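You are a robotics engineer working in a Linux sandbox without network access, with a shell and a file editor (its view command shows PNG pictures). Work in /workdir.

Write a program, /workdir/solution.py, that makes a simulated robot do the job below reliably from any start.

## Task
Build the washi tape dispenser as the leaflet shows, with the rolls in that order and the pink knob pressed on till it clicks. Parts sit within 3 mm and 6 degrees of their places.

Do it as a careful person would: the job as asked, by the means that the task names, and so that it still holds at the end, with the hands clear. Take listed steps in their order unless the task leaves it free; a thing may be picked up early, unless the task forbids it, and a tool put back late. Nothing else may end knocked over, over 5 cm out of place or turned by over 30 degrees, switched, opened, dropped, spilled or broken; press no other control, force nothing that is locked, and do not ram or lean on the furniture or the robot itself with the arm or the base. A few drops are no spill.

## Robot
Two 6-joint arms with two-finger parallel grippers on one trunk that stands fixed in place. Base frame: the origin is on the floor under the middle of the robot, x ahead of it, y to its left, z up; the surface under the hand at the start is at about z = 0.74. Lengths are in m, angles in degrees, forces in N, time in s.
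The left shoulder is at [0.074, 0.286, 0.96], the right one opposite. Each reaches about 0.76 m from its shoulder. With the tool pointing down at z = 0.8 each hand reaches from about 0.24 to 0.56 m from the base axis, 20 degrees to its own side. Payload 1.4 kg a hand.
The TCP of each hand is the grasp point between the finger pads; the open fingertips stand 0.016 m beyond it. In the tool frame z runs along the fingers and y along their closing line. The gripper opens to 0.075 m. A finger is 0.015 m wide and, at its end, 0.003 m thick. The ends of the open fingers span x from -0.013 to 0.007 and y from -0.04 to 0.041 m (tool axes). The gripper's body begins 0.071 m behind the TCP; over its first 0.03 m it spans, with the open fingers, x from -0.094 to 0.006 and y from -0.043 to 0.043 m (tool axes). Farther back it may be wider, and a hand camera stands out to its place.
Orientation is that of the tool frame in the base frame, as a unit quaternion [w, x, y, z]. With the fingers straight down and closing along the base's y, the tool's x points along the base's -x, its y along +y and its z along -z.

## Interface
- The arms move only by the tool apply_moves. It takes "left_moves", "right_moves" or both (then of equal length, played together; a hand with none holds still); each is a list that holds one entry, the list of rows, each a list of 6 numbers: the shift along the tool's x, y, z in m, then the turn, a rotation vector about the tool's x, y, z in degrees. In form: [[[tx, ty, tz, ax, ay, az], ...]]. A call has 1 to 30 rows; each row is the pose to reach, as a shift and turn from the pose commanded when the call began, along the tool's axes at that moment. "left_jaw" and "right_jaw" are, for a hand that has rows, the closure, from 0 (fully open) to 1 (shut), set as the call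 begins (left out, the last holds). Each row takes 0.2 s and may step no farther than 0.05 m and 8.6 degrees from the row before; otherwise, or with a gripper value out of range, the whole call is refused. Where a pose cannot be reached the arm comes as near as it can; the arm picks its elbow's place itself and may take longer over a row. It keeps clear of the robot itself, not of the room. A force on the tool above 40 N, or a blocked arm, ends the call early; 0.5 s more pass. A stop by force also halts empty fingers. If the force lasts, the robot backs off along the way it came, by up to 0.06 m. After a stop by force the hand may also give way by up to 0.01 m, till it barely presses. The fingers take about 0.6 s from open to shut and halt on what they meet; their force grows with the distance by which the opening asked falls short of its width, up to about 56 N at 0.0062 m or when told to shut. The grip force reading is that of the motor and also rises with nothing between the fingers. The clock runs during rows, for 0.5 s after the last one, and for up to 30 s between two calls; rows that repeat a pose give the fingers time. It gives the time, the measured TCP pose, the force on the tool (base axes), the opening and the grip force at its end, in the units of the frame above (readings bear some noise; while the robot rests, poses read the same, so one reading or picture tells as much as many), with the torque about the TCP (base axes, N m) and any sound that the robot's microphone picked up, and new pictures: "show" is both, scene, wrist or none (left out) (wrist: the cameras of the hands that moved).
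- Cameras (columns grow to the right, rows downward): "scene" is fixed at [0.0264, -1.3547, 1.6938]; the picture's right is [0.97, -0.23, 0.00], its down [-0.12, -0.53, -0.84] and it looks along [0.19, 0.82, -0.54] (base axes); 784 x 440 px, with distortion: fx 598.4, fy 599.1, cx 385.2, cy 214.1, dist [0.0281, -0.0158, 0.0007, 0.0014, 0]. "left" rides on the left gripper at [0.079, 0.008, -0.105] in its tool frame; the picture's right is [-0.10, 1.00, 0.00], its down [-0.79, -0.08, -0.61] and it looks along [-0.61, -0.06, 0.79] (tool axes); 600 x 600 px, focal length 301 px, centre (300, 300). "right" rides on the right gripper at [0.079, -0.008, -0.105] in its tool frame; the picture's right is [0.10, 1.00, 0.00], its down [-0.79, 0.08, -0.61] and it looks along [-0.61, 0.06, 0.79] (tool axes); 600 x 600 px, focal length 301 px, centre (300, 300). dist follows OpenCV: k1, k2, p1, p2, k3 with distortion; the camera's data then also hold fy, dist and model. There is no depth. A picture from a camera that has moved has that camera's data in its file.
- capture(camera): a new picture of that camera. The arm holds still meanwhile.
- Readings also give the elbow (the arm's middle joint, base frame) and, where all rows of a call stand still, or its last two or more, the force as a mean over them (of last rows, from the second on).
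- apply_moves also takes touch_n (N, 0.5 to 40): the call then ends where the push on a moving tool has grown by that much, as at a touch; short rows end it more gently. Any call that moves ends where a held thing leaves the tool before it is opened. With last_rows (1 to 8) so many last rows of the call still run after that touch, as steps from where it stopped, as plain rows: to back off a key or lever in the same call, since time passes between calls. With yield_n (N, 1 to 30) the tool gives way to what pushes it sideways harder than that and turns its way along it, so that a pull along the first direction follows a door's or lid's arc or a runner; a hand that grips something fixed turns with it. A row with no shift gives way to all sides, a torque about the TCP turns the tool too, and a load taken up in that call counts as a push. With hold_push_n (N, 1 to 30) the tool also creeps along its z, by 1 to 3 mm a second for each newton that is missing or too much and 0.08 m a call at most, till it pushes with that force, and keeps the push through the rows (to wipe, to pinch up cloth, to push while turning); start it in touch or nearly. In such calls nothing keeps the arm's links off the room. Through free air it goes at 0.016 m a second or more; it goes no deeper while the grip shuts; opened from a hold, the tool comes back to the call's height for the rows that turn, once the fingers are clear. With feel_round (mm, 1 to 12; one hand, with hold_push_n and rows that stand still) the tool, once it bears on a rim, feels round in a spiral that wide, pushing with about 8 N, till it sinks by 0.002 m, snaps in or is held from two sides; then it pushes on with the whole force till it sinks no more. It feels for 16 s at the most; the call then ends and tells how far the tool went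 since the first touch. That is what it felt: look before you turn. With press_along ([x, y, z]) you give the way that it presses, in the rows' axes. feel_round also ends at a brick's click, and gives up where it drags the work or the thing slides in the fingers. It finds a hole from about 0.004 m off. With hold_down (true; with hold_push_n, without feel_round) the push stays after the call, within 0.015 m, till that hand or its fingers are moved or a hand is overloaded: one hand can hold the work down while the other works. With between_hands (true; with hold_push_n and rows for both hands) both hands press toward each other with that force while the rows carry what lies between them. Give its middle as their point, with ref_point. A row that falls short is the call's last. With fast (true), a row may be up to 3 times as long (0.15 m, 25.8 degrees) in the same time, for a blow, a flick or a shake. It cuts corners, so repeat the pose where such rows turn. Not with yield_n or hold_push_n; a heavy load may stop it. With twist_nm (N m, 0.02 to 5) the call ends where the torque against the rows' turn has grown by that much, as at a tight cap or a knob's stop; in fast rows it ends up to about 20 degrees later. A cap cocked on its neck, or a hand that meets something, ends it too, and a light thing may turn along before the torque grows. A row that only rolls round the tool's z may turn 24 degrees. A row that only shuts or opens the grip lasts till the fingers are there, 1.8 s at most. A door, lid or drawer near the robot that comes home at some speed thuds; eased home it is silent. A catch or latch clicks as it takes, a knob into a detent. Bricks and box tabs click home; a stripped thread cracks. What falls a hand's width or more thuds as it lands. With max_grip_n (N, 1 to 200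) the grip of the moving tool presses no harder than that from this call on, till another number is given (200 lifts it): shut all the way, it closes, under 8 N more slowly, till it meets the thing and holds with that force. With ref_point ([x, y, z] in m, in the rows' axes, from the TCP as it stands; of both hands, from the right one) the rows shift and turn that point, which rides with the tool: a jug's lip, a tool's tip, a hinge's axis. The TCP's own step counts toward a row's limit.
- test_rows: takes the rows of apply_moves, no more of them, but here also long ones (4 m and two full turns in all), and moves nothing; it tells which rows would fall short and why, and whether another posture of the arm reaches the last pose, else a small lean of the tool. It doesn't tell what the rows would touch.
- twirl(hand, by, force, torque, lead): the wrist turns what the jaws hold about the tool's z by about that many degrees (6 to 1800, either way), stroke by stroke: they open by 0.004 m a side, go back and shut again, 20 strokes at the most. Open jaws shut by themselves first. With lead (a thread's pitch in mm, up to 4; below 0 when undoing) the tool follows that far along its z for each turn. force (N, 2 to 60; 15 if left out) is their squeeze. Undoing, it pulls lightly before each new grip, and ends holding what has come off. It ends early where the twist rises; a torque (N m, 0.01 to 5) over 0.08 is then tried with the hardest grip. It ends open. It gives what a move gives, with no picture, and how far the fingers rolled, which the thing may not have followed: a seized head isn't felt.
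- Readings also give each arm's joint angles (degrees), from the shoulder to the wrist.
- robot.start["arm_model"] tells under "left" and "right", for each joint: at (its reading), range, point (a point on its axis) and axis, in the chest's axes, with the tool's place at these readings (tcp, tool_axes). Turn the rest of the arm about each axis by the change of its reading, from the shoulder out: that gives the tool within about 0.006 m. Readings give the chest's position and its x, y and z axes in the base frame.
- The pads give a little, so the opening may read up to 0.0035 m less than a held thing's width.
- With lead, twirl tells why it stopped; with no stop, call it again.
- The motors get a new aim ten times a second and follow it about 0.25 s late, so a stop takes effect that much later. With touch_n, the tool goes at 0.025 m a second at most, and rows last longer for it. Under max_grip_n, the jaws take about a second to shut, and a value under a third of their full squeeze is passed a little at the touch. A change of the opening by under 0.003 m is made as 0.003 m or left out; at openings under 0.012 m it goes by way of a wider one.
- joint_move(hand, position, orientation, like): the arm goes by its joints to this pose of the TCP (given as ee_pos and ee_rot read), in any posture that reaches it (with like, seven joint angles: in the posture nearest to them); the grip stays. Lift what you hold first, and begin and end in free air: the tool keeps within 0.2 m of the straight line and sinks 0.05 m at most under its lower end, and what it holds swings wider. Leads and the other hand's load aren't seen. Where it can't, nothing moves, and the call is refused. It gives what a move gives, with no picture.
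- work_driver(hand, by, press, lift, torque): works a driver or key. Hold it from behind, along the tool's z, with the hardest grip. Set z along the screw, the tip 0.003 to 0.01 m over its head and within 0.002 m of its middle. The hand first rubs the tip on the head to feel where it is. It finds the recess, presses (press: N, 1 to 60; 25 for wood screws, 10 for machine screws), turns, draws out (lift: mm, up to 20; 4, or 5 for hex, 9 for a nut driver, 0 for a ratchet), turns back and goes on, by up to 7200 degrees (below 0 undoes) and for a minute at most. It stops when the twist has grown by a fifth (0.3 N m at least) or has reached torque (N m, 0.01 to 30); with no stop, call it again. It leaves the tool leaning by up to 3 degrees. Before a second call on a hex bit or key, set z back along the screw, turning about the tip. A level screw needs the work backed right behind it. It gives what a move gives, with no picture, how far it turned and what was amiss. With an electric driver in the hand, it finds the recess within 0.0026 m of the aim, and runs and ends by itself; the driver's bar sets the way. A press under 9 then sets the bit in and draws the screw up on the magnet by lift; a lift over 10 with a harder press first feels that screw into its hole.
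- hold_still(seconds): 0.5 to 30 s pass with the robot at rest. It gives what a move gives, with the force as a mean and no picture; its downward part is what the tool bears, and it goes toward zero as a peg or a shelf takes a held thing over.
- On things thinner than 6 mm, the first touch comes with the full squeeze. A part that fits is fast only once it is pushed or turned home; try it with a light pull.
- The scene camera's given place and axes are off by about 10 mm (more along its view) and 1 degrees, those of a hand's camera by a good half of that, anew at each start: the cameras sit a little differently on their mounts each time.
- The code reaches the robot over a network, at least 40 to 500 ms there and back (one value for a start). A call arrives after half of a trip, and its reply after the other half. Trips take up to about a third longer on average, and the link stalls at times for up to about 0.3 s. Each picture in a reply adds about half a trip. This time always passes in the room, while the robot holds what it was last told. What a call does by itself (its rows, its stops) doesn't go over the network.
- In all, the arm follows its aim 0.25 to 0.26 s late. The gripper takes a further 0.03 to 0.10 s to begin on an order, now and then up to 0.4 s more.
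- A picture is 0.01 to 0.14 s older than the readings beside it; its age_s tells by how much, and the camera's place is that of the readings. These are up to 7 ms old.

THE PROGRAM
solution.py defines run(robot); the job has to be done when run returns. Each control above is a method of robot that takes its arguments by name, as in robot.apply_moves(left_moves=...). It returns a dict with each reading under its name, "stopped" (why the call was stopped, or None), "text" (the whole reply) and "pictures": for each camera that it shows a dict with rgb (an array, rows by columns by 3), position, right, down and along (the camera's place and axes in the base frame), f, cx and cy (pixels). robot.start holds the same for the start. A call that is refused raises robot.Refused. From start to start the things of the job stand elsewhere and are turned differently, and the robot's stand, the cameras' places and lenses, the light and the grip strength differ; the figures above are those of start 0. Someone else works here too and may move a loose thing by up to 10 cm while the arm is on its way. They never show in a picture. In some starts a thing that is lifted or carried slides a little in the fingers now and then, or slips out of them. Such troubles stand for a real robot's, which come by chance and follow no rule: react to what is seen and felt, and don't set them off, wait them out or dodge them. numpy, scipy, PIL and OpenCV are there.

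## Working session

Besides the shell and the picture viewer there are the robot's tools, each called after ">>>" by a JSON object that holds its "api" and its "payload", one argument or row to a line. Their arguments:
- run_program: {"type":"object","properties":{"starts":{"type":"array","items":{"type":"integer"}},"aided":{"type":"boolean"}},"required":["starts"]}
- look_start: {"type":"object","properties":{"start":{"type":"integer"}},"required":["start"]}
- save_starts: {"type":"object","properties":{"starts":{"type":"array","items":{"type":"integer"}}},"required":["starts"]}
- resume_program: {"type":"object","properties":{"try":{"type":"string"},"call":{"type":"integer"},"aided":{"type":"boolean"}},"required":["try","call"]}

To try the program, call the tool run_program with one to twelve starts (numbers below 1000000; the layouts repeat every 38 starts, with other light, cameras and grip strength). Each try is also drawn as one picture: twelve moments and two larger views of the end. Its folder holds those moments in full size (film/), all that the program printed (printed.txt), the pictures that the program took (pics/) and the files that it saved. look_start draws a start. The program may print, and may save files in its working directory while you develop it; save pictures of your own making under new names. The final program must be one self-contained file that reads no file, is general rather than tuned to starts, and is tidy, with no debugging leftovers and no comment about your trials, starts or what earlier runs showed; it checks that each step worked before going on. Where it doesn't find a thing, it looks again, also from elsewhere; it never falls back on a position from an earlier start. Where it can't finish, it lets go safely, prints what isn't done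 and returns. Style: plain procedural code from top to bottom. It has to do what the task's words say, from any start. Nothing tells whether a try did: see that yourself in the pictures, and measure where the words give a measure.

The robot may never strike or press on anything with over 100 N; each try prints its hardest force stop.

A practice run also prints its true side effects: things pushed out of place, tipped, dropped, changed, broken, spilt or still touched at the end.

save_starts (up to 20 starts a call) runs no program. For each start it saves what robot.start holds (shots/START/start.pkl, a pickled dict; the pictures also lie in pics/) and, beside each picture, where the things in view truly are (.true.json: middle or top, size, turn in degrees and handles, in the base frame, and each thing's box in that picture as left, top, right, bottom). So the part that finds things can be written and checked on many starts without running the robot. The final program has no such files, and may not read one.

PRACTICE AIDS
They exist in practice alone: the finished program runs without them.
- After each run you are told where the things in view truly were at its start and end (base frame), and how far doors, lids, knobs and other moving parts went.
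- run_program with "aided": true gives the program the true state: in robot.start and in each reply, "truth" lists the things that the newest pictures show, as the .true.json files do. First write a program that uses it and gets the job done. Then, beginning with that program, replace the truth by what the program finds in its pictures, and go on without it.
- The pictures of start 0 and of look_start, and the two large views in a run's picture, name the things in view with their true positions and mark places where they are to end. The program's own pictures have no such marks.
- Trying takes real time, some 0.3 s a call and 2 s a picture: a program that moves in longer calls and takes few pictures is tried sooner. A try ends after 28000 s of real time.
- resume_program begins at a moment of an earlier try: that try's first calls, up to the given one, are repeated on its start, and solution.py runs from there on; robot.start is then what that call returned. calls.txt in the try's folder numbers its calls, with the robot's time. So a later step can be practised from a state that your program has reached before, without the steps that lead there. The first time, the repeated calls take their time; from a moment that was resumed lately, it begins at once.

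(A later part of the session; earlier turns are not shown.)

View /workdir/v/scenes0.jpg

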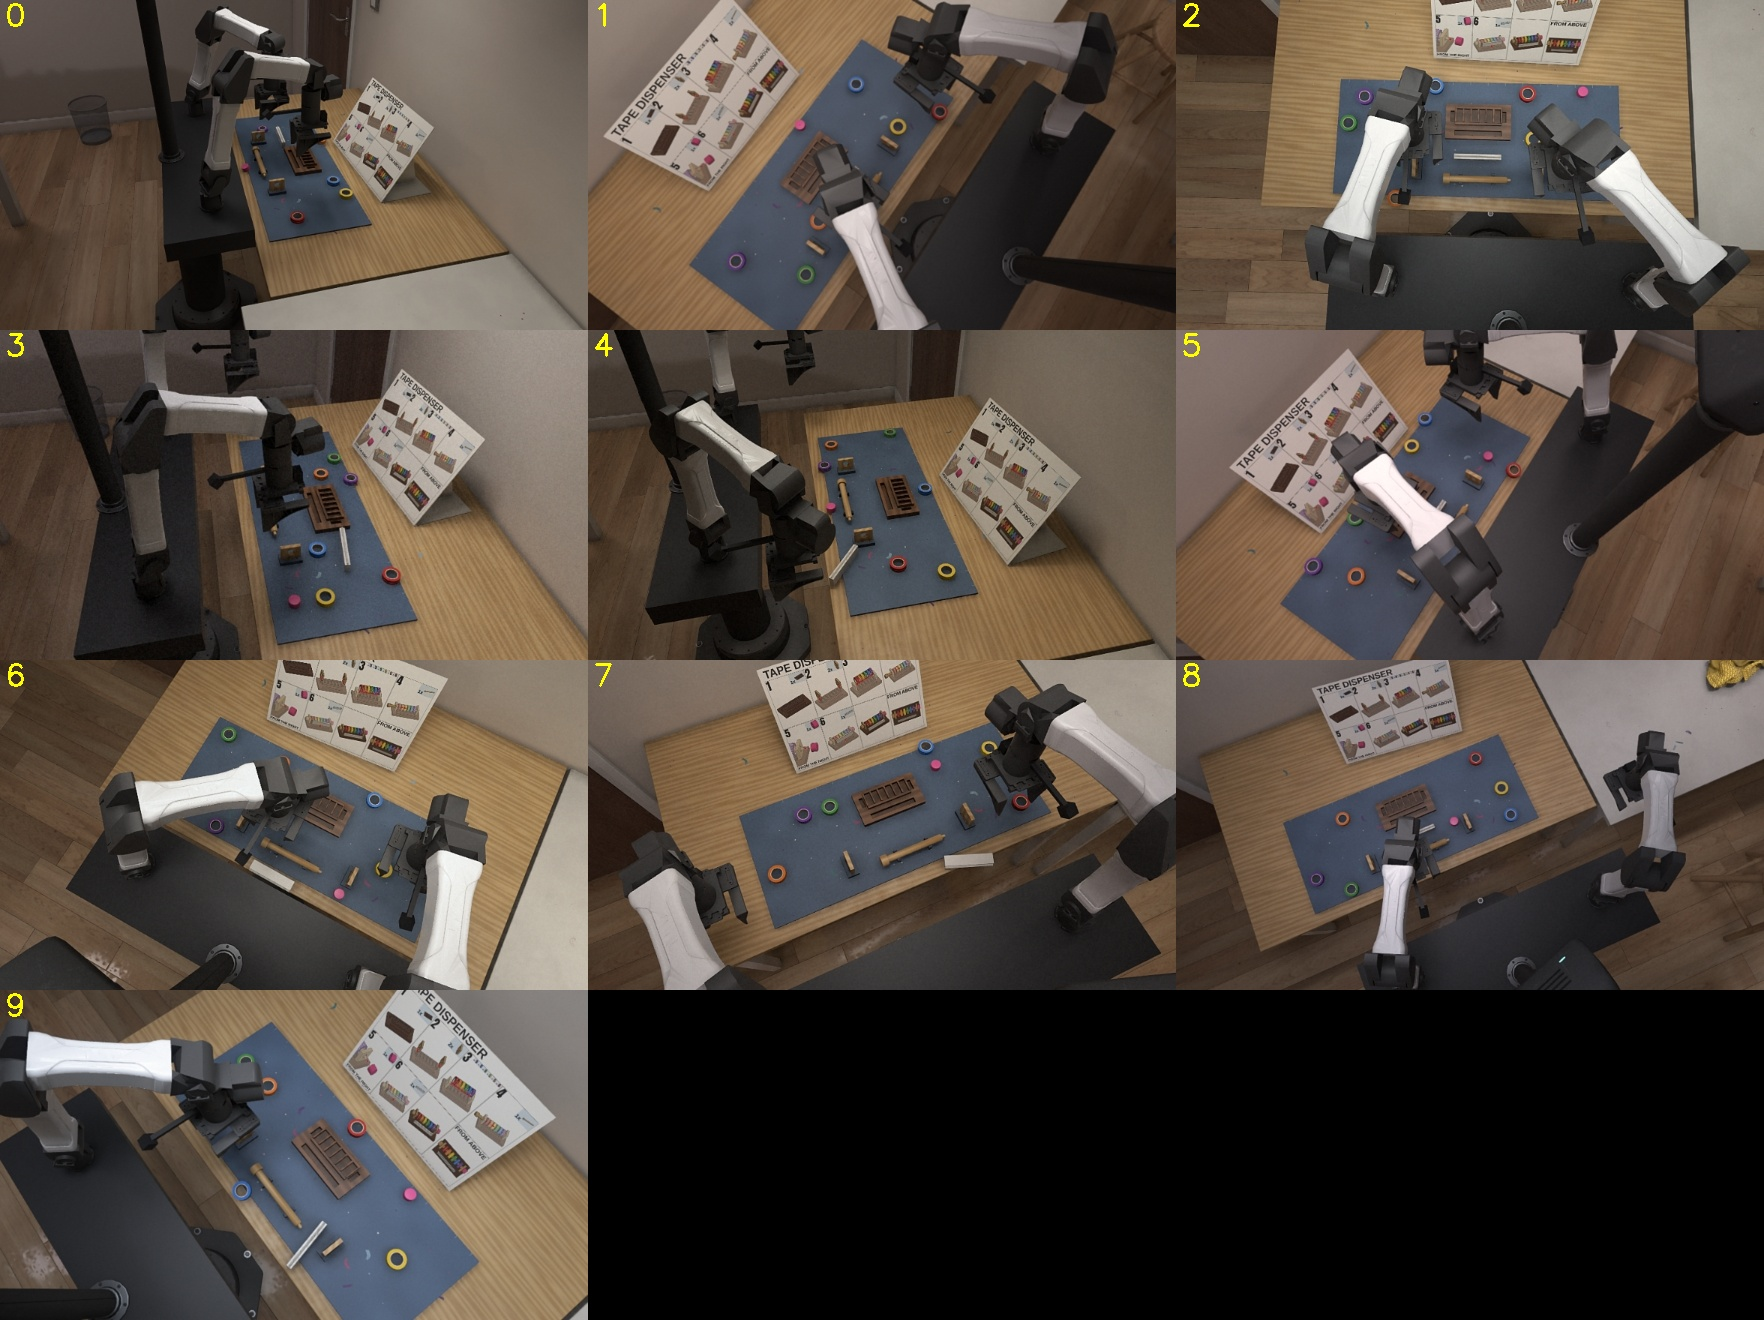

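```bash
cd /workdir; cat > solution.py <<'E'
import numpy as np, os, sys, time
from scipy.spatial.transform import Rotation as Rot
def quat(R):
    q=Rot.from_matrix(R).as_quat(); return [q[3],q[0],q[1],q[2]]
def mat(q): return Rot.from_quat([q[1],q[2],q[3],q[0]]).as_matrix()
DOWN=np.diag([-1.,1,-1])
def ori(yaw=0,pitch=0):
    return Rot.from_euler('z',yaw,degrees=True).as_matrix()@Rot.from_euler('y',-pitch,degrees=True).as_matrix()@DOWN
def run(robot):
    print(os.getcwd(), os.listdir('.'), sys.version, [a for a in dir(robot)])
    print(robot.start.keys())
    print(robot.start.get('truth'))
    def jm(h,p,R):
        try:
            r=robot.joint_move(hand=h,position=list(map(float,p)),orientation=list(map(float,quat(R))))
            print(r['text'])
        except robot.Refused as e:
            print('refused',e)
    jm('left',[0.3,0.35,0.97],ori())
    for p,R in [([0.5,-0.06,0.98],ori(0,35)),([0.56,0.06,0.99],ori(0,35)),([0.56,-0.06,0.99],ori(0,35)),([0.56,-0.18,0.99],ori(0,35)),([0.55,0.06,0.88],ori(0,35)),([0.55,-0.06,0.88],ori(0,35)),([0.55,-0.18,0.88],ori(0,35)),
       ([0.46,0.03,0.83],ori(0,0)),([0.3,0.03,0.83],ori(0,0)),([0.32,-0.14,0.84],ori(0,0)),([0.3,-0.2,0.83],ori(70,0)),([0.42,0.2,0.83],ori(0,0))]:
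        jm('right',p,R)
        r=robot.capture(camera='right')
        print(r.keys()); print(r['text'])
E
```

```text
(no output)
```

>>> {"api": "run_program", "payload": {
  "starts": [0],
  "aided": true
}}

```text
start 0: the program ran to its end; ended at 24 s after 25 calls; force stops 0; side effects: none; picture: runs/003_start0/film.png
truly, at the start (base frame, m): dispenser cheek middle [0.29, 0.2, 0.773], turned -90.0 degrees; dispenser cheek middle [0.29, -0.14, 0.773], turned -90.0 degrees; patterned roll middle [0.322, -0.294, 0.753], turned 170.0 degrees; patterned roll middle [0.538, 0.149, 0.753], turned 106.0 degrees; patterned roll middle [0.514, -0.215, 0.753], turned -54.0 degrees; patterned roll middle [0.483, 0.283, 0.753], turned -63.0 degrees; patterned roll middle [0.497, -0.133, 0.753], turned -130.0 degrees; patterned roll middle [0.325, 0.295, 0.753], turned 110.0 degrees; dowel middle [0.263, 0.031, 0.767], turned 0.0 degrees; tear bar middle [0.382, 0.202, 0.762], turned 88.0 degrees; end knob middle [0.208, 0.025, 0.753], turned 154.0 degrees; taping board middle [0.38, 0.03, 0.751], turned -90.0 degrees; dispenser base middle [0.426, 0.03, 0.76], turned -90.0 degrees; tape dispenser leaflet middle [0.699, -0.06, 0.873], turned -86.0 degrees
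truly, at the end (base frame, m): dispenser cheek middle [0.29, 0.2, 0.773], turned -90.0 degrees; dispenser cheek middle [0.29, -0.14, 0.773], turned -90.0 degrees; patterned roll middle [0.322, -0.294, 0.753], turned 170.0 degrees; patterned roll middle [0.538, 0.149, 0.753], turned 106.0 degrees; patterned roll middle [0.514, -0.215, 0.753], turned -54.0 degrees; patterned roll middle [0.483, 0.283, 0.753], turned -63.0 degrees; patterned roll middle [0.497, -0.133, 0.753], turned -130.0 degrees; patterned roll middle [0.325, 0.295, 0.753], turned 110.0 degrees; dowel middle [0.263, 0.031, 0.767], turned 0.0 degrees; tear bar middle [0.382, 0.202, 0.762], turned 88.0 degrees; end knob middle [0.208, 0.025, 0.753], turned 154.0 degrees; taping board middle [0.38, 0.03, 0.751], turned -90.0 degrees; dispenser base middle [0.426, 0.03, 0.76], turned -90.0 degrees; tape dispenser leaflet middle [0.699, -0.06, 0.873], turned -86.0 degrees
xt', 'taken', 'truth', 'pictures'])
taken
clock: 17.3
left_ee_pos: [0.3009, 0.3514, 0.9695]
left_ee_rot: [-0.001, 0.001, 1.0, 0.005]
left_contact_force: [1.1, 0.0, 0.4]
left_torque: [0.02, 0.02, -0.01]
left_gripper_width: 0.0751
left_grasp_force: 0.1
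left_joint angles: [-9.8, 3.9, 0.0, 103.0, 73.1, 90.6, -9.9]
left_elbow: [0.0969, 0.3061, 1.2231]
right_ee_pos: [0.2978, 0.0329, 0.8318]
right_ee_rot: [0.001, -0.007, 1.0, 0.004]
right_contact_force: [-2.8, -2.4, -0.4]
right_torque: [0.0, -0.03, 0.01]
right_gripper_width: 0.0751
right_grasp_force: 0.1
right_joint angles: [49.7, 42.1, 0.0, 81.1, 56.4, 89.7, 48.9]
right_elbow: [0.1869, -0.1501, 1.1559]
chest position: [-0.0, -0.0, 0.9601]
chest axes: [[1.0, 0.0, 0.0], [0.0, 1.0, 0.0], [0.0, 0.0, 1.0]]
dict_keys(['stopped', 'text', 'taken', 'truth', 'pictures'])
taken
clock: 19.4
left_ee_pos: [0.301, 0.3509, 0.9694]
left_ee_rot: [-0.001, 0.002, 1.0, 0.005]
left_contact_force: [0.4, 0.6, -0.3]
left_torque: [0.04, 0.02, 0.0]
left_gripper_width: 0.0751
left_grasp_force: 0.1
left_joint angles: [-9.7, 3.9, 0.0, 103.0, 73.1, 90.6, -9.9]
left_elbow: [0.0969, 0.3061, 1.2231]
right_ee_pos: [0.3202, -0.1379, 0.8381]
right_ee_rot: [-0.002, 0.0, 1.0, -0.001]
right_contact_force: [1.2, 1.6, 0.8]
right_torque: [-0.02, -0.01, -0.03]
right_gripper_width: 0.0751
right_grasp_force: 0.0
right_joint angles: [28.0, 23.6, 0.0, 109.5, 47.2, 90.0, 28.0]
right_elbow: [0.1712, -0.2408, 1.202]
chest position: [-0.0, -0.0, 0.9601]
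chest axes: [[1.0, -0.0001, 0.0], [0.0001, 1.0, 0.0], [0.0, 0.0, 1.0]]
dict_keys(['stopped', 'text', 'taken', 'truth', 'pictures'])
taken
clock: 21.6
left_ee_pos: [0.301, 0.3511, 0.9695]
left_ee_rot: [-0.001, 0.001, 1.0, 0.005]
left_contact_force: [0.3, -0.5, -0.5]
left_torque: [0.03, 0.0, 0.03]
left_gripper_width: 0.0751
left_grasp_force: 0.1
left_joint angles: [-9.8, 3.9, 0.0, 103.0, 73.1, 90.6, -9.9]
left_elbow: [0.0969, 0.3061, 1.2231]
right_ee_pos: [0.3009, -0.2008, 0.8294]
right_ee_rot: [-0.001, -0.57, 0.822, 0.0]
right_contact_force: [0.0, 0.5, -0.5]
right_torque: [0.03, 0.0, 0.01]
right_gripper_width: 0.0751
right_grasp_force: 0.0
right_joint angles: [28.7, 14.7, 0.0, 124.3, 41.1, 90.0, -40.7]
right_elbow: [0.136, -0.2581, 1.2149]
chest position: [-0.0, -0.0, 0.9601]
chest axes: [[1.0, 0.0, 0.0], [0.0, 1.0, 0.0], [0.0, 0.0, 1.0]]
dict_keys(['stopped', 'text', 'taken', 'truth', 'pictures'])
taken
refused it found no way there; nothing moved
dict_keys(['stopped', 'text', 'taken', 'truth', 'pictures'])
taken
```

```bash
cd /workdir; ls runs/003_start0 runs/003_start0/pics; head -c 3500 runs/003_start0/printed.txt; grep -n refused runs/003_start0/printed.txt; cat runs/003_start0/calls.txt | cut -c1-150
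```

```text
runs/003_start0:
calls.txt
film
film.png
pics
printed.txt
solution.py

runs/003_start0/pics:
000_left.json
000_left.png
000_right.json
000_right.png
000_scene.json
000_scene.png
003_right.json
003_right.png
005_right.json
005_right.png
008_right.json
008_right.png
010_right.json
010_right.png
012_right.json
012_right.png
015_right.json
015_right.png
017_right.json
017_right.png
019_right.json
019_right.png
022_right.json
022_right.png
024_right.json
024_right.png
026_right.json
026_right.png
029_right.json
029_right.png
/workdir/runs/003_start0 ['.link', 'solution.py', 'printed.txt', 'pics'] 3.13.15 (main, Aug  5 2026, 12:25:43) [GCC 15.3.0] ['Refused', '__class__', '__delattr__', '__dict__', '__dir__', '__doc__', '__eq__', '__firstlineno__', '__format__', '__ge__', '__getattr__', '__getattribute__', '__getstate__', '__gt__', '__hash__', '__init__', '__init_subclass__', '__le__', '__lt__', '__module__', '__ne__', '__new__', '__reduce__', '__reduce_ex__', '__repr__', '__setattr__', '__sizeof__', '__static_attributes__', '__str__', '__subclasshook__', '__weakref__', '_answer', '_n', 'start']
dict_keys(['stopped', 'text', 'clock', 'left_ee_pos', 'left_ee_rot', 'left_contact_force', 'left_torque', 'left_gripper_width', 'left_grasp_force', 'left_joint angles', 'left_elbow', 'right_ee_pos', 'right_ee_rot', 'right_contact_force', 'right_torque', 'right_gripper_width', 'right_grasp_force', 'right_joint angles', 'right_elbow', 'chest position', 'chest axes', 'truth', 'pictures', 'arm_model'])
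[{'name': 'dispenser cheek', 'centre': [0.29, 0.2, 0.773], 'size': [0.01, 0.052, 0.053], 'yaw': -90.0, 'tilt': 0, 'foot_top_z': [0.747, 0.8]}, {'name': 'dispenser cheek', 'centre': [0.29, -0.14, 0.773], 'size': [0.01, 0.052, 0.053], 'yaw': -90.0, 'tilt': 0, 'foot_top_z': [0.747, 0.8]}, {'name': 'patterned roll', 'centre': [0.322, -0.294, 0.753], 'size': [0.045, 0.045, 0.015], 'yaw': 170.0, 'tilt': 0, 'foot_top_z': [0.746, 0.761]}, {'name': 'patterned roll', 'centre': [0.538, 0.149, 0.753], 'size': [0.045, 0.045, 0.015], 'yaw': 106.0, 'tilt': 0, 'foot_top_z': [0.746, 0.761]}, {'name': 'patterned roll', 'centre': [0.514, -0.215, 0.753], 'size': [0.045, 0.045, 0.015], 'yaw': -54.0, 'tilt': 0, 'foot_top_z': [0.746, 0.761]}, {'name': 'patterned roll', 'centre': [0.483, 0.283, 0.753], 'size': [0.045, 0.045, 0.015], 'yaw': -63.0, 'tilt': 0, 'foot_top_z': [0.746, 0.761]}, {'name': 'patterned roll', 'centre': [0.497, -0.133, 0.753], 'size': [0.045, 0.045, 0.015], 'yaw': -130.0, 'tilt': 0, 'foot_top_z': [0.746, 0.761]}, {'name': 'patterned roll', 'centre': [0.325, 0.295, 0.753], 'size': [0.045, 0.045, 0.015], 'yaw': 110.0, 'tilt': 0, 'foot_top_z': [0.746, 0.761]}, {'name': 'dowel', 'centre': [0.263, 0.031, 0.767], 'size': [0.029, 0.029, 0.185], 'yaw': 0.0, 'tilt': 90, 'foot_top_z': [0.75, 0.784]}, {'name': 'tear bar', 'centre': [0.382, 0.202, 0.762], 'size': [0.13, 0.014, 0.033], 'yaw': 88.0, 'tilt': 0, 'foot_top_z': [0.746, 0.779]}, {'name': 'end knob', 'centre': [0.208, 0.025, 0.753], 'size': [0.029, 0.029, 0.018], 'yaw': 154.0, 'tilt': 20, 'foot_top_z': [0.738, 0.768]}, {'name': 'taping board', 'centre': [0.38, 0.03, 0.751], 'size': [0.8, 0.33, 0.023], 'yaw': -90.0, 'tilt': 0, 'foot_top_z': [0.74, 0.763]}, {'name': 'dispenser base', 'centre': [0.426, 0.03, 0.76], 'size': [0.184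, 0.1, 0.028], 'yaw': -90.0, 'tilt': 0, 'foot_top_z': [0.746, 0.774]}, {'name': 'tape dispenser leaflet', 'centre': [0.699, -0.06, 0.873], 'size': [0.42, 0.193, 0.265], 'yaw': -86.0, 'tilt': 0, 'foot_top_z': [0.74, 1.005]}]
clock: 1.6
left_ee_pos: [0.3019, 0.3506, 0.9691]
left_ee_rot: [0.0, 0.003, 1.0, 0.005]
left_contact_force: [0.9, 0.4, 0.6]
left_torque: [0.01, 0.02, 0.02]
left_gripper_width: 0.0751
left_grasp_force: 0.1
left_joint angles: [-9.6, 3.9, 0.0, 103.0, 73.0, 90.6, -9.9]
left_elbow: [0.0969, 0.3061, 1.2231]
right_ee_pos: [0.3363, -0.2059, 0.966]
right_ee_rot: [0.0, 0.0, 1.0, 0.002]
right_contact_force: [-0.3, -0.7, -0.2]
right_torque: [-0.02, 0.01, -0.03]
right_gripper_width: 0.0751
right_grasp44:refused it found no way there; nothing moved
89:refused it found no way there; nothing moved
134:refused it found no way there; nothing moved
200:refused it found no way there; nothing moved
1 1.6 s joint_move
2 3.0 s joint_move
3 3.5 s capture
4 4.7 s capture
5 6.5 s joint_move
6 6.9 s capture
7 8.7 s joint_move
8 9.2 s capture
9 10.2 s capture
10 11.7 s joint_move
11 12.2 s capture
12 13.8 s joint_move
13 14.3 s capture
14 15.5 s capture
15 17.3 s joint_move
16 17.7 s capture
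17 19.4 s joint_move
18 19.8 s capture
19 21.6 s joint_move
20 22.1 s capture
21 23.2 s capture
```

```bash
cd /workdir; cat > mont.py <<'E'
import sys,cv2,numpy as np
# mont.py out cols scale files...
out,cols,sc=sys.argv[1],int(sys.argv[2]),float(sys.argv[3])
ims=[]
for f in sys.argv[4:]:
    im=cv2.imread(f)
    if im.shape[0]==im.shape[1]==600: im=im[::-1,::-1].copy()
    im=cv2.resize(im,None,fx=sc,fy=sc,interpolation=cv2.INTER_CUBIC if sc>1 else cv2.INTER_AREA)
    cv2.putText(im,f.split('/')[-1][:-4],(4,16),0,0.5,(0,255,255),1)
    ims.append(im)
H=max(i.shape[0] for i in ims);W=max(i.shape[1] for i in ims)
ims=[cv2.copyMakeBorder(i,0,H-i.shape[0],0,W-i.shape[1],0) for i in ims]
while len(ims)%cols: ims.append(np.zeros_like(ims[0]))
cv2.imwrite(out,np.vstack([np.hstack(ims[i:i+cols]) for i in range(0,len(ims),cols)]),[cv2.IMWRITE_JPEG_QUALITY,92])
E
cd runs/003_start0/pics; python3 /workdir/mont.py /workdir/v/m.jpg 3 1 003_right.png 008_right.png 010_right.png 015_right.png 017_right.png 022_right.png
```

```text
(no output)
```

View /workdir/v/m.jpg

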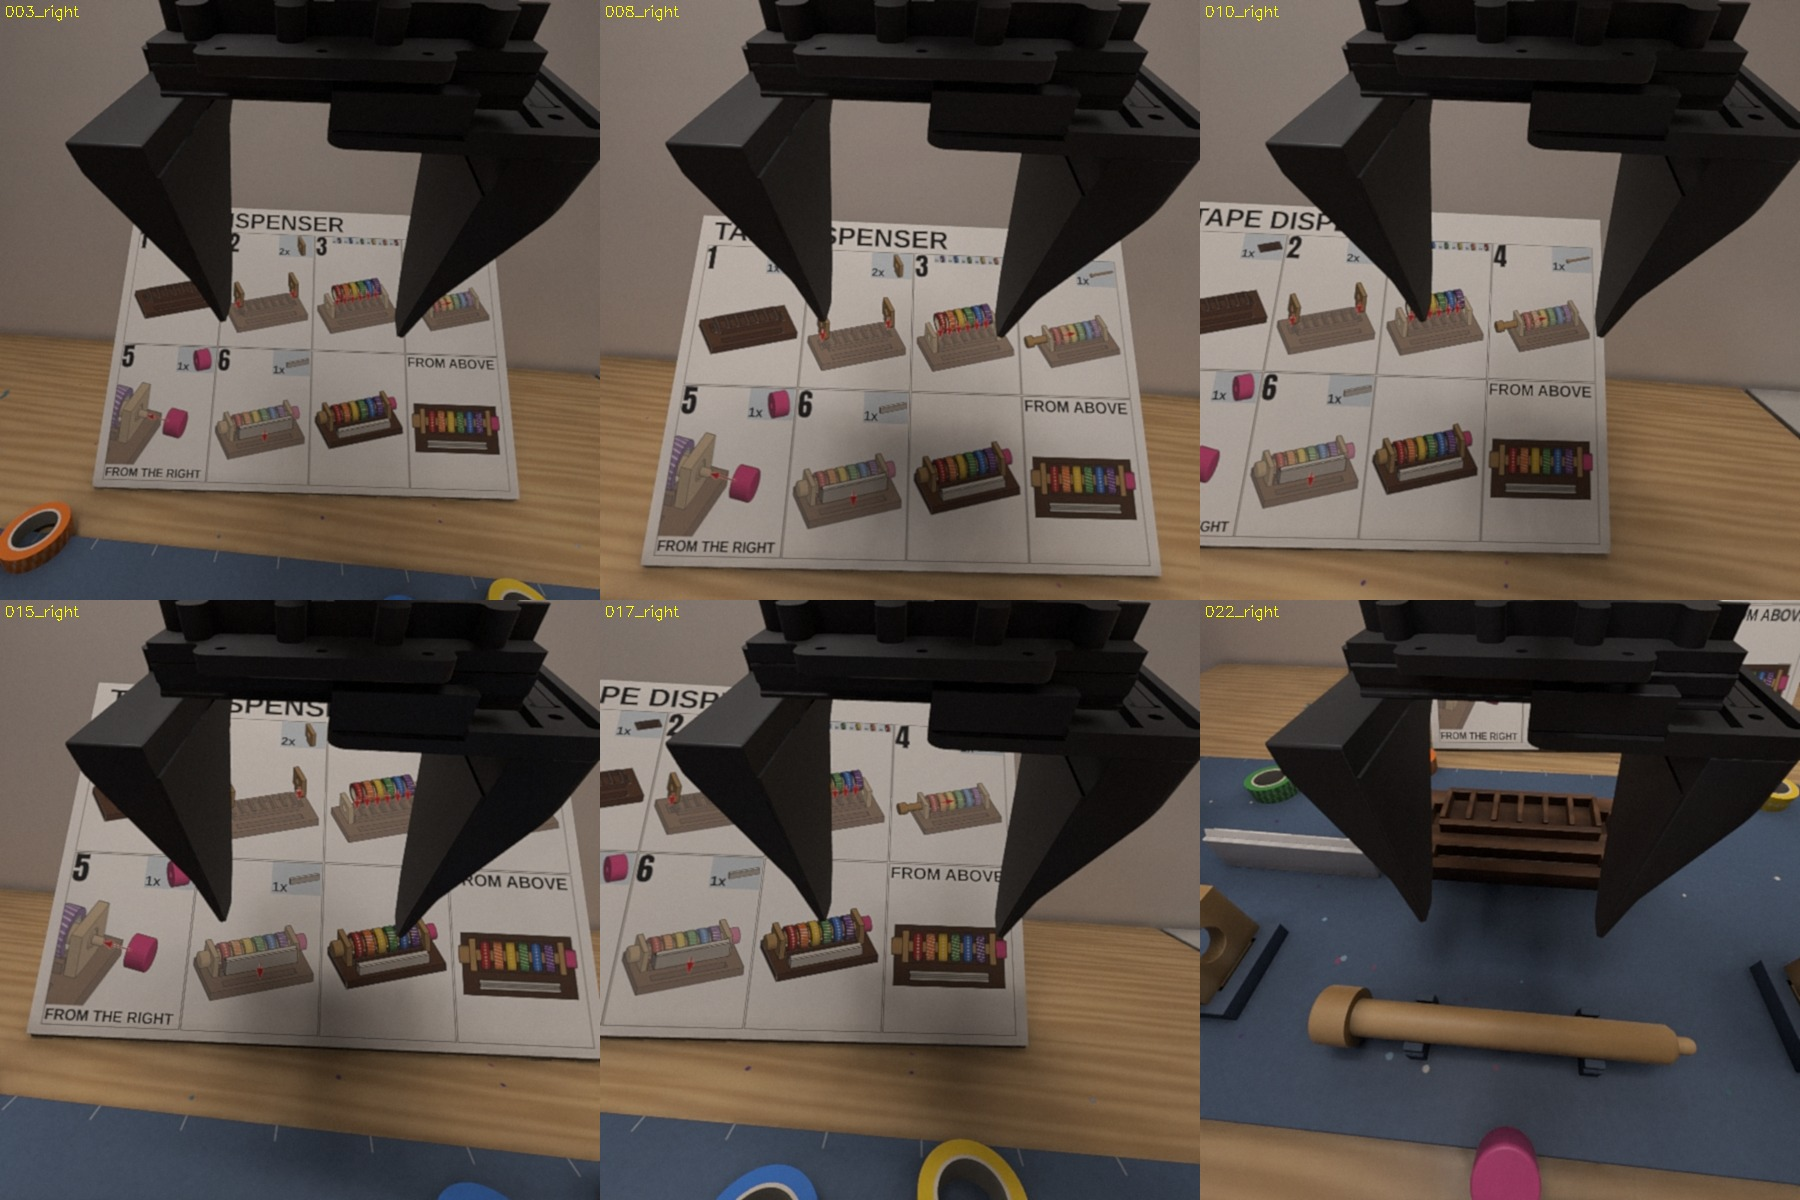

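```bash
cd /workdir; cat > crop.py <<'E'
import sys,cv2,numpy as np
# crop.py out cols size  file:x0,y0,x1,y1 ...  (coordinates in upright picture for wrist cams)
out,cols,size=sys.argv[1],int(sys.argv[2]),int(sys.argv[3])
ims=[]
for a in sys.argv[4:]:
    f,b=a.split(':'); x0,y0,x1,y1=map(int,b.split(','))
    im=cv2.imread(f)
    if im.shape[0]==im.shape[1]==600: im=im[::-1,::-1].copy()
    im=im[y0:y1,x0:x1]; sc=size/im.shape[1]
    im=cv2.resize(im,None,fx=sc,fy=sc,interpolation=cv2.INTER_CUBIC)
    im=np.clip(255*(im/255.)**0.7,0,255).astype(np.uint8)
    cv2.putText(im,f.split('/')[-1][:-4],(4,16),0,0.5,(0,255,255),1)
    ims.append(im)
H=max(i.shape[0] for i in ims);W=max(i.shape[1] for i in ims)
ims=[cv2.copyMakeBorder(i,0,H-i.shape[0],0,W-i.shape[1],0) for i in ims]
while len(ims)%cols: ims.append(np.zeros_like(ims[0]))
cv2.imwrite(out,np.vstack([np.hstack(ims[i:i+cols]) for i in range(0,len(ims),cols)]),[cv2.IMWRITE_JPEG_QUALITY,92])
E
cd runs/003_start0/pics; python3 /workdir/crop.py /workdir/v/m.jpg 3 560 017_right.png:30,140,180,260 017_right.png:150,290,300,410 017_right.png:275,290,425,410 015_right.png:40,280,190,410 015_right.png:180,290,330,410 017_right.png:280,130,430,250; python3 /workdir/mont.py /workdir/v/m2.jpg 3 1 019_right.png 024_right.png 026_right.png
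```

```text
(no output)
```

View /workdir/v/m.jpg

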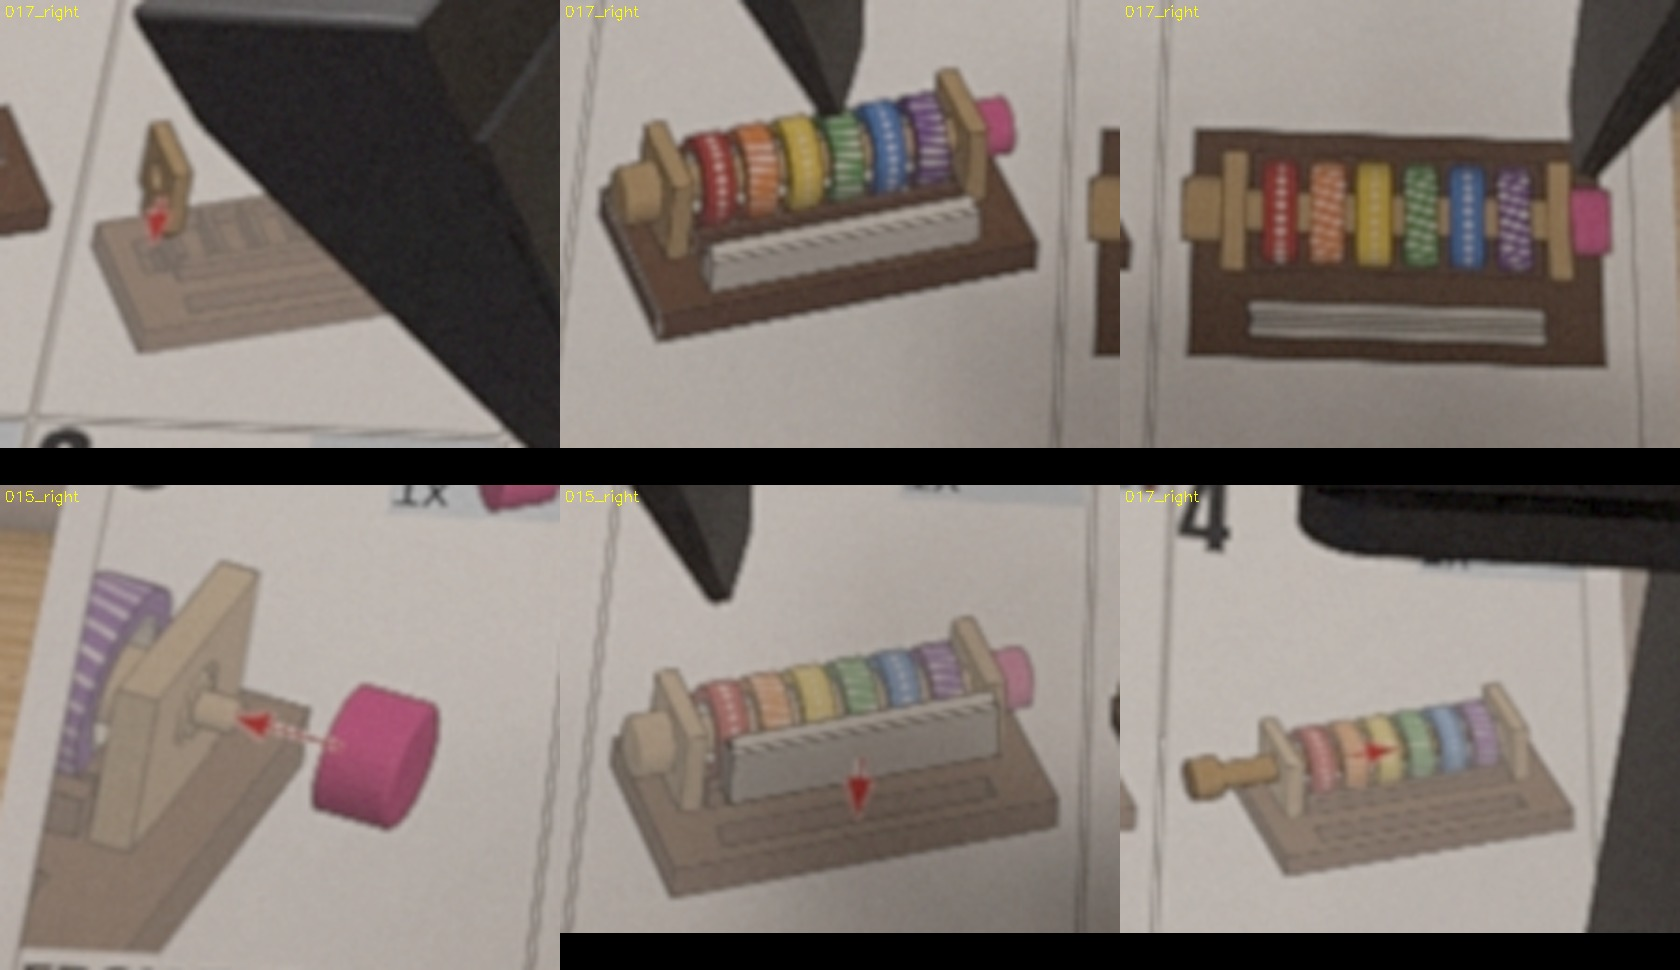

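View /workdir/v/m2.jpg

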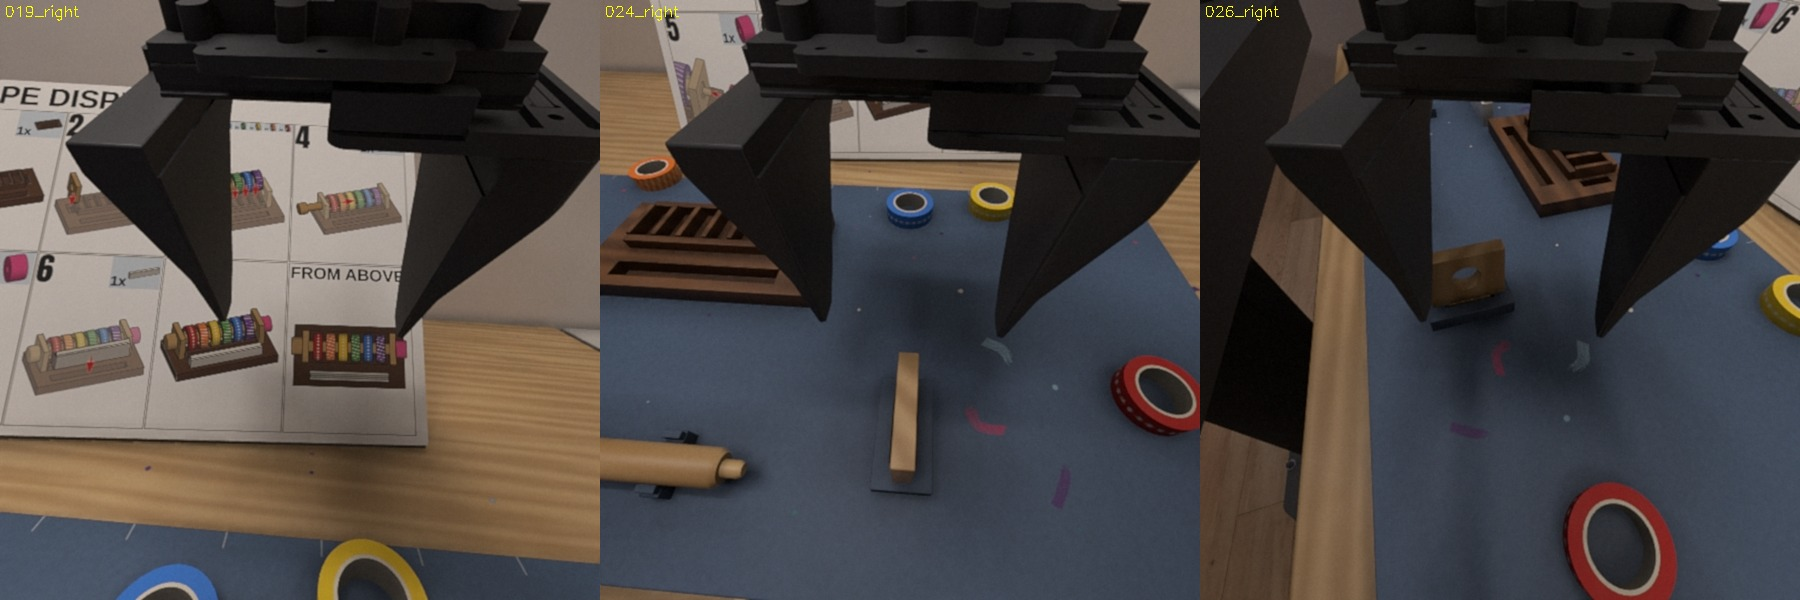

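```bash
cd /workdir; cat > kin.py <<'E'
import numpy as np
from scipy.spatial.transform import Rotation as Rot
def rotv(v): return Rot.from_rotvec(v).as_matrix()
def logr(R): return Rot.from_matrix(R).as_rotvec()
def quat(R):
    q=Rot.from_matrix(R).as_quat(); return [float(q[3]),float(q[0]),float(q[1]),float(q[2])]
def mat(q): return Rot.from_quat([q[1],q[2],q[3],q[0]]).as_matrix()
def pose(R=np.eye(3),p=(0,0,0)):
    T=np.eye(4);T[:3,:3]=R;T[:3,3]=p;return T
def inv(T):
    return pose(T[:3,:3].T,-T[:3,:3].T@T[:3,3])
def Rz(a): return rotv([0,0,np.radians(a)])
def Ry(a): return rotv([0,np.radians(a),0])
def Rx(a): return rotv([np.radians(a),0,0])
DOWN=np.diag([-1.,1,-1])
def ori(yaw=0,pitch=0,roll=0): return Rz(yaw)@Ry(-pitch)@Rx(roll)@DOWN
J=[0,1,3,4,5,6]
def axrot(a,t):
    K=np.array([[0,-a[2],a[1]],[a[2],0,-a[0]],[-a[1],a[0],0]])
    return np.eye(3)+np.sin(t)*K+(1-np.cos(t))*K@K
class Arm:
    def __init__(s,st,h):
        m=st['arm_model'][h]; c=np.array(st['chest position'])
        s.q0=np.radians(np.array(m['at'])[J]); s.lim=np.radians(np.array(m['range'])[J])
        s.pt=np.array(m['point'])[J]+c; s.ax=np.array(m['axis'])[J]; s.ax/=np.linalg.norm(s.ax,axis=1)[:,None]
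        u,_,vt=np.linalg.svd(np.array(m['tool_axes']).T)
        s.T0=pose(u@vt,np.array(m['tcp'])+c)
    def fk(s,q,full=False):
        R=np.eye(3);p=np.zeros(3);A=[];P=[]
        for i in range(6):
            A.append(R@s.ax[i]);P.append(R@s.pt[i]+p)
            r=axrot(s.ax[i],q[i]-s.q0[i]); p=p+R@(s.pt[i]-r@s.pt[i]); R=R@r
        T=pose(R,p)@s.T0
        if not full: return T
        A=np.array(A);P=np.array(P)
        return T,np.vstack([np.cross(A,T[:3,3]-P).T,A.T]),P
    def ik(s,T,q=None,it=40):
        q=s.q0.copy() if q is None else q.copy()
        for _ in range(it):
            C,Jm,_p=s.fk(q,True)
            e=np.r_[T[:3,3]-C[:3,3],0.2*logr(T[:3,:3]@C[:3,:3].T)]
            if np.linalg.norm(e)<1e-4: return q,0.
            Jm[3:]*=0.2
            d=np.linalg.solve(Jm.T@Jm+1e-4*np.eye(6),Jm.T@e)
            q=np.clip(q+d*min(1,0.5/abs(d).max()),s.lim[:,0],s.lim[:,1])
        return q,np.linalg.norm(e)
E
cat > /tmp/c.py <<'E'
import sys; sys.path.insert(0,'/workdir')
from kin import *
import pickle,re
np.set_printoptions(precision=4,suppress=True,linewidth=150)
st=pickle.load(open('shots/0/start.pkl','rb'))
a=Arm(st,'right')
txt=open('runs/003_start0/printed.txt').read()
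for p,r,q in zip(re.findall(r'right_ee_pos: (.*)',txt),re.findall(r'right_ee_rot: (.*)',txt),re.findall(r'right_joint angles: (.*)',txt)):
    p,r,q=eval(p),eval(r),np.radians(np.array(eval(q))[J])
    T=a.fk(q); print(p,(T[:3,3]-p)*1000,np.degrees(logr(T[:3,:3]@mat(r).T)))
for h in ['left','right']:
  for s in [0,1,5]:
    a=Arm(pickle.load(open(f'shots/{s}/start.pkl','rb')),h)
    T,Jm,P=a.fk(np.radians([0,0,90,90,90,0]),True)
    if s==0: print(h,T,P,Jm[3:].T,sep='\n')
    else: print(T[:3,3])
a=Arm(st,'right')
for pitch in [-60,-45,-30,0,20,30,45,60,75,90]:
    ok=[r for r in np.arange(0.05,0.9,0.01) if a.ik(pose(ori(0,pitch),[0.06+r,-0.3,0.76]),np.radians([0,40,90,40,90,0]))[1]<1e-3]
    print(pitch,min(ok) if ok else None,max(ok) if ok else None)
E
python3 /tmp/c.py
```

```text
[0.3363, -0.2059, 0.966] [-0.1202 -0.1319 -0.2238] [0.0599 0.0933 0.0043]
[0.4986, -0.0607, 0.9816] [ 0.0674 -0.3981  0.3931] [ 0.0869 -0.011   0.0115]
[0.5589, -0.0594, 0.9922] [ 0.1525 -0.0004 -0.0272] [ 0.0069  0.0925 -0.0346]
[0.5611, -0.1786, 0.989] [-0.3473 -0.0427 -0.1849] [ 0.0663  0.0453 -0.0455]
[0.5487, -0.0566, 0.8788] [-0.1944  0.1797  0.1456] [ 0.0387  0.0803 -0.0154]
[0.552, -0.1806, 0.8785] [ 0.0138 -0.058  -0.196 ] [-0.0442  0.0478 -0.0292]
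[0.2978, 0.0329, 0.8318] [-0.0995  0.0289 -0.1362] [0.0356 0.09   0.0034]
[0.3202, -0.1379, 0.8381] [-0.1609 -0.4016  0.1845] [-0.0272  0.0453  0.0041]
[0.3009, -0.2008, 0.8294] [0.2213 0.1233 0.2267] [ 0.016   0.003  -0.0731]
left
[[-1.     -0.0001 -0.      0.281 ]
 [-0.0001  1.     -0.0001  0.3   ]
 [ 0.     -0.0001 -1.      1.0438]
 [ 0.      0.      0.      1.    ]]
[[0.06   0.3    0.9192]
 [0.08   0.2999 0.9601]
 [0.08   0.3    1.2241]
 [0.325  0.3    1.2841]
 [0.3644 0.3    1.2101]
 [0.325  0.3    1.1748]]
[[ 0.      0.     -1.    ]
 [-0.0001  1.      0.    ]
 [-0.0001  1.     -0.    ]
 [-0.0001  1.      0.    ]
 [ 1.      0.0001 -0.    ]
 [ 0.      0.      1.    ]]
[0.2808 0.3    1.0435]
[0.2809 0.3    1.0436]
right
[[-1.     -0.0001 -0.0002  0.281 ]
 [-0.0001  1.      0.0001 -0.3   ]
 [ 0.0002  0.0001 -1.      1.0437]
 [ 0.      0.      0.      1.    ]]
[[ 0.06   -0.3     0.9192]
 [ 0.08   -0.3     0.9601]
 [ 0.08   -0.2999  1.2241]
 [ 0.325  -0.3     1.284 ]
 [ 0.3646 -0.3     1.2101]
 [ 0.3251 -0.3     1.1747]]
[[ 0.      0.      1.    ]
 [-0.0001  1.      0.    ]
 [-0.0001  1.      0.    ]
 [-0.0001  1.      0.    ]
 [-1.     -0.0001  0.0001]
 [-0.0002  0.0001 -1.    ]]
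[ 0.2808 -0.3     1.0435]
[ 0.2809 -0.3     1.0437]
-60 0.05 0.21000000000000002
-45 0.05 0.28
-30 0.05 0.35000000000000003
0 0.060000000000000005 0.49000000000000005
20 0.14 0.5700000000000002
30 0.19 0.6100000000000001
45 0.25000000000000006 0.6700000000000002
60 0.32000000000000006 0.7200000000000002
75 0.4600000000000001 0.7400000000000002
90 0.5800000000000002 0.7500000000000002
```

```bash
cd /workdir; cat > dev.py <<'E'
import sys,pickle,cv2,os
sys.path.insert(0,'/workdir')
from kin import *
np.set_printoptions(precision=4,suppress=True,linewidth=170)
class Rig:
    def __init__(s,robot):
        s.r=robot; s.st=robot.start; s.last=robot.start; s.n=0
        st=robot.start if 'arm_model' in robot.start else pickle.load(open('/workdir/shots/0/start.pkl','rb'))
        s.arm={h:Arm(st,h) for h in ('left','right')}
        s.cmd={h:s.tcp(h) for h in s.arm}
        s.truth={}
    def tcp(s,h): return pose(mat(s.last[h+'_ee_rot']),s.last[h+'_ee_pos'])
    def q(s,h): return np.radians(np.array(s.last[h+'_joint angles'])[J])
    def rows(s,h,Ts,**k):
        for i in range(0,len(Ts),30):
            C=inv(s.cmd[h]); rows=[]
            for T in Ts[i:i+30]:
                D=C@T; rows.append([float(x) for x in np.r_[D[:3,3],np.degrees(logr(D[:3,:3]))]])
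            s.last=s.r.apply_moves(**{h+'_moves':[rows]},**k)
            if s.last['stopped']:
                print('STOP',s.last['stopped']); s.cmd[h]=s.tcp(h); return False
            s.cmd[h]=Ts[i:i+30][-1]
        return True
    def line(s,h,T,step=0.04,hold=0,**k):
        A=s.cmd[h]; d=T[:3,3]-A[:3,3]; w=logr(T[:3,:3]@A[:3,:3].T)
        n=int(max(np.linalg.norm(d)/step,np.degrees(np.linalg.norm(w))/8))+1
        return s.rows(h,[pose(rotv(w*i/n)@A[:3,:3],A[:3,3]+d*i/n) for i in range(1,n+1)]+[T]*hold,**k)
    def solve(s,h,T):
        best=None
        for q0 in [s.q(h),np.radians([20,40,90,40,90,0])]:
            q,e=s.arm[h].ik(T,q0)
            if e<1e-3: return q
        return None
    def joints(s,h,T,**k):
        a=s.arm[h]; q1=s.solve(h,T)
        if q1 is None: print('unreachable',h,T[:3,3]); return False
        q0=a.ik(s.cmd[h],s.q(h))[0]
        n=1
        while True:
            Ts=[s.cmd[h]]+[a.fk(q0+(q1-q0)*i/n) for i in range(1,n)]+[T]
            if all(np.linalg.norm(A[:3,3]-B[:3,3])<0.047 and np.degrees(np.linalg.norm(logr(A[:3,:3].T@B[:3,:3])))<8.2 for A,B in zip(Ts,Ts[1:])): break
            n+=1
        return s.rows(h,Ts[1:],**k)
    def hop(s,h,T,z=0.88):
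        if s.solve(h,T) is None: print('unreachable',h,T[:3,3]); return False
        A=s.cmd[h].copy(); A[2,3]=max(A[2,3],z); B=T.copy(); B[2,3]=max(B[2,3],z)
        return s.line(h,A) and s.joints(h,B) and s.line(h,T,hold=1)
    def jaw(s,h,v,**k): return s.rows(h,[s.cmd[h]]*3,**{h+'_jaw':v},**k)
    def snap(s,h,tag=''):
        r=s.r.capture(camera=h); p=r['pictures'][h]
        d=dict(pic=p,hand=h,tag=tag,truth=r.get('truth'),read={k:v for k,v in s.last.items() if k not in('pictures','truth','text')})
        pickle.dump(d,open(f's{s.n:03d}.pkl','wb')); cv2.imwrite(f's{s.n:03d}.png',p['rgb'][...,::-1]); s.n+=1
        return p
    def err(s,h):
        T=s.tcp(h); return np.r_[(T[:3,3]-s.cmd[h][:3,3])*1000,np.degrees(logr(T[:3,:3]@s.cmd[h][:3,:3].T))].round(2)
def at(p,R,off): return pose(R,np.array(p)-R@np.array(off))
E
cat > solution.py <<'E'
exec(open('/workdir/dev.py').read())
def run(robot):
    g=Rig(robot)
    T={}
    for t in robot.start['truth']: T.setdefault(t['name'],[]).append(np.array(t['centre']))
    B=T['dispenser base'][0]
    g.joints('right',pose(ori(0,0),[0.25,-0.45,0.97]))
    h='left'
    g.hop(h,pose(ori(0,10),[0.43,0.13,0.86]))
    print('err',g.err(h))
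    for ax in range(3):
        for i in range(12):
            A=g.cmd[h].copy(); A[ax,3]+=0.001*(1 if i<6 else -1)
            g.rows(h,[A]); print(ax,i,g.tcp(h)[:3,3],g.err(h),g.last[h+'_contact_force'],g.last['clock'])
    for k,(yaw,pitch,dx,dy) in enumerate([(0,0,0.0,0),(0,20,0,0),(0,-20,0,0),(0,0,0,0.06),(0,0,0,-0.06),(-90,0,0,0.05),(-90,0,0,-0.06),(-90,25,0,0.06),(70,0,0,-0.05),(70,0,0,0.06),(-45,0,0,0),(45,0,0,0),(-140,0,0,0),(0,50,-0.03,0),(0,50,-0.01,0.07)]):
        p=B+[dx,dy,0.012]
        if g.hop(h,at(p,ori(yaw,pitch),[0.025,0,0.04])): g.snap(h,'base'); print(k,g.err(h))
    for name,i,views in [('dispenser cheek',0,[(0,0),(-80,0),(-80,30),(80,20),(0,40)]),('tear bar',0,[(0,0),(-90,0),(0,45),(80,0),(-90,40)]),('dowel',0,[(0,0),(-90,0),(-45,20)])]:
        for yaw,pitch in views:
            p=sorted(T[name],key=lambda c:-c[1])[i]+[0,0,0.015]
            if g.hop(h,at(p,ori(yaw,pitch),[0.025,0,0.04])): g.snap(h,name); print(name,g.err(h))
E
```

```text
(no output)
```

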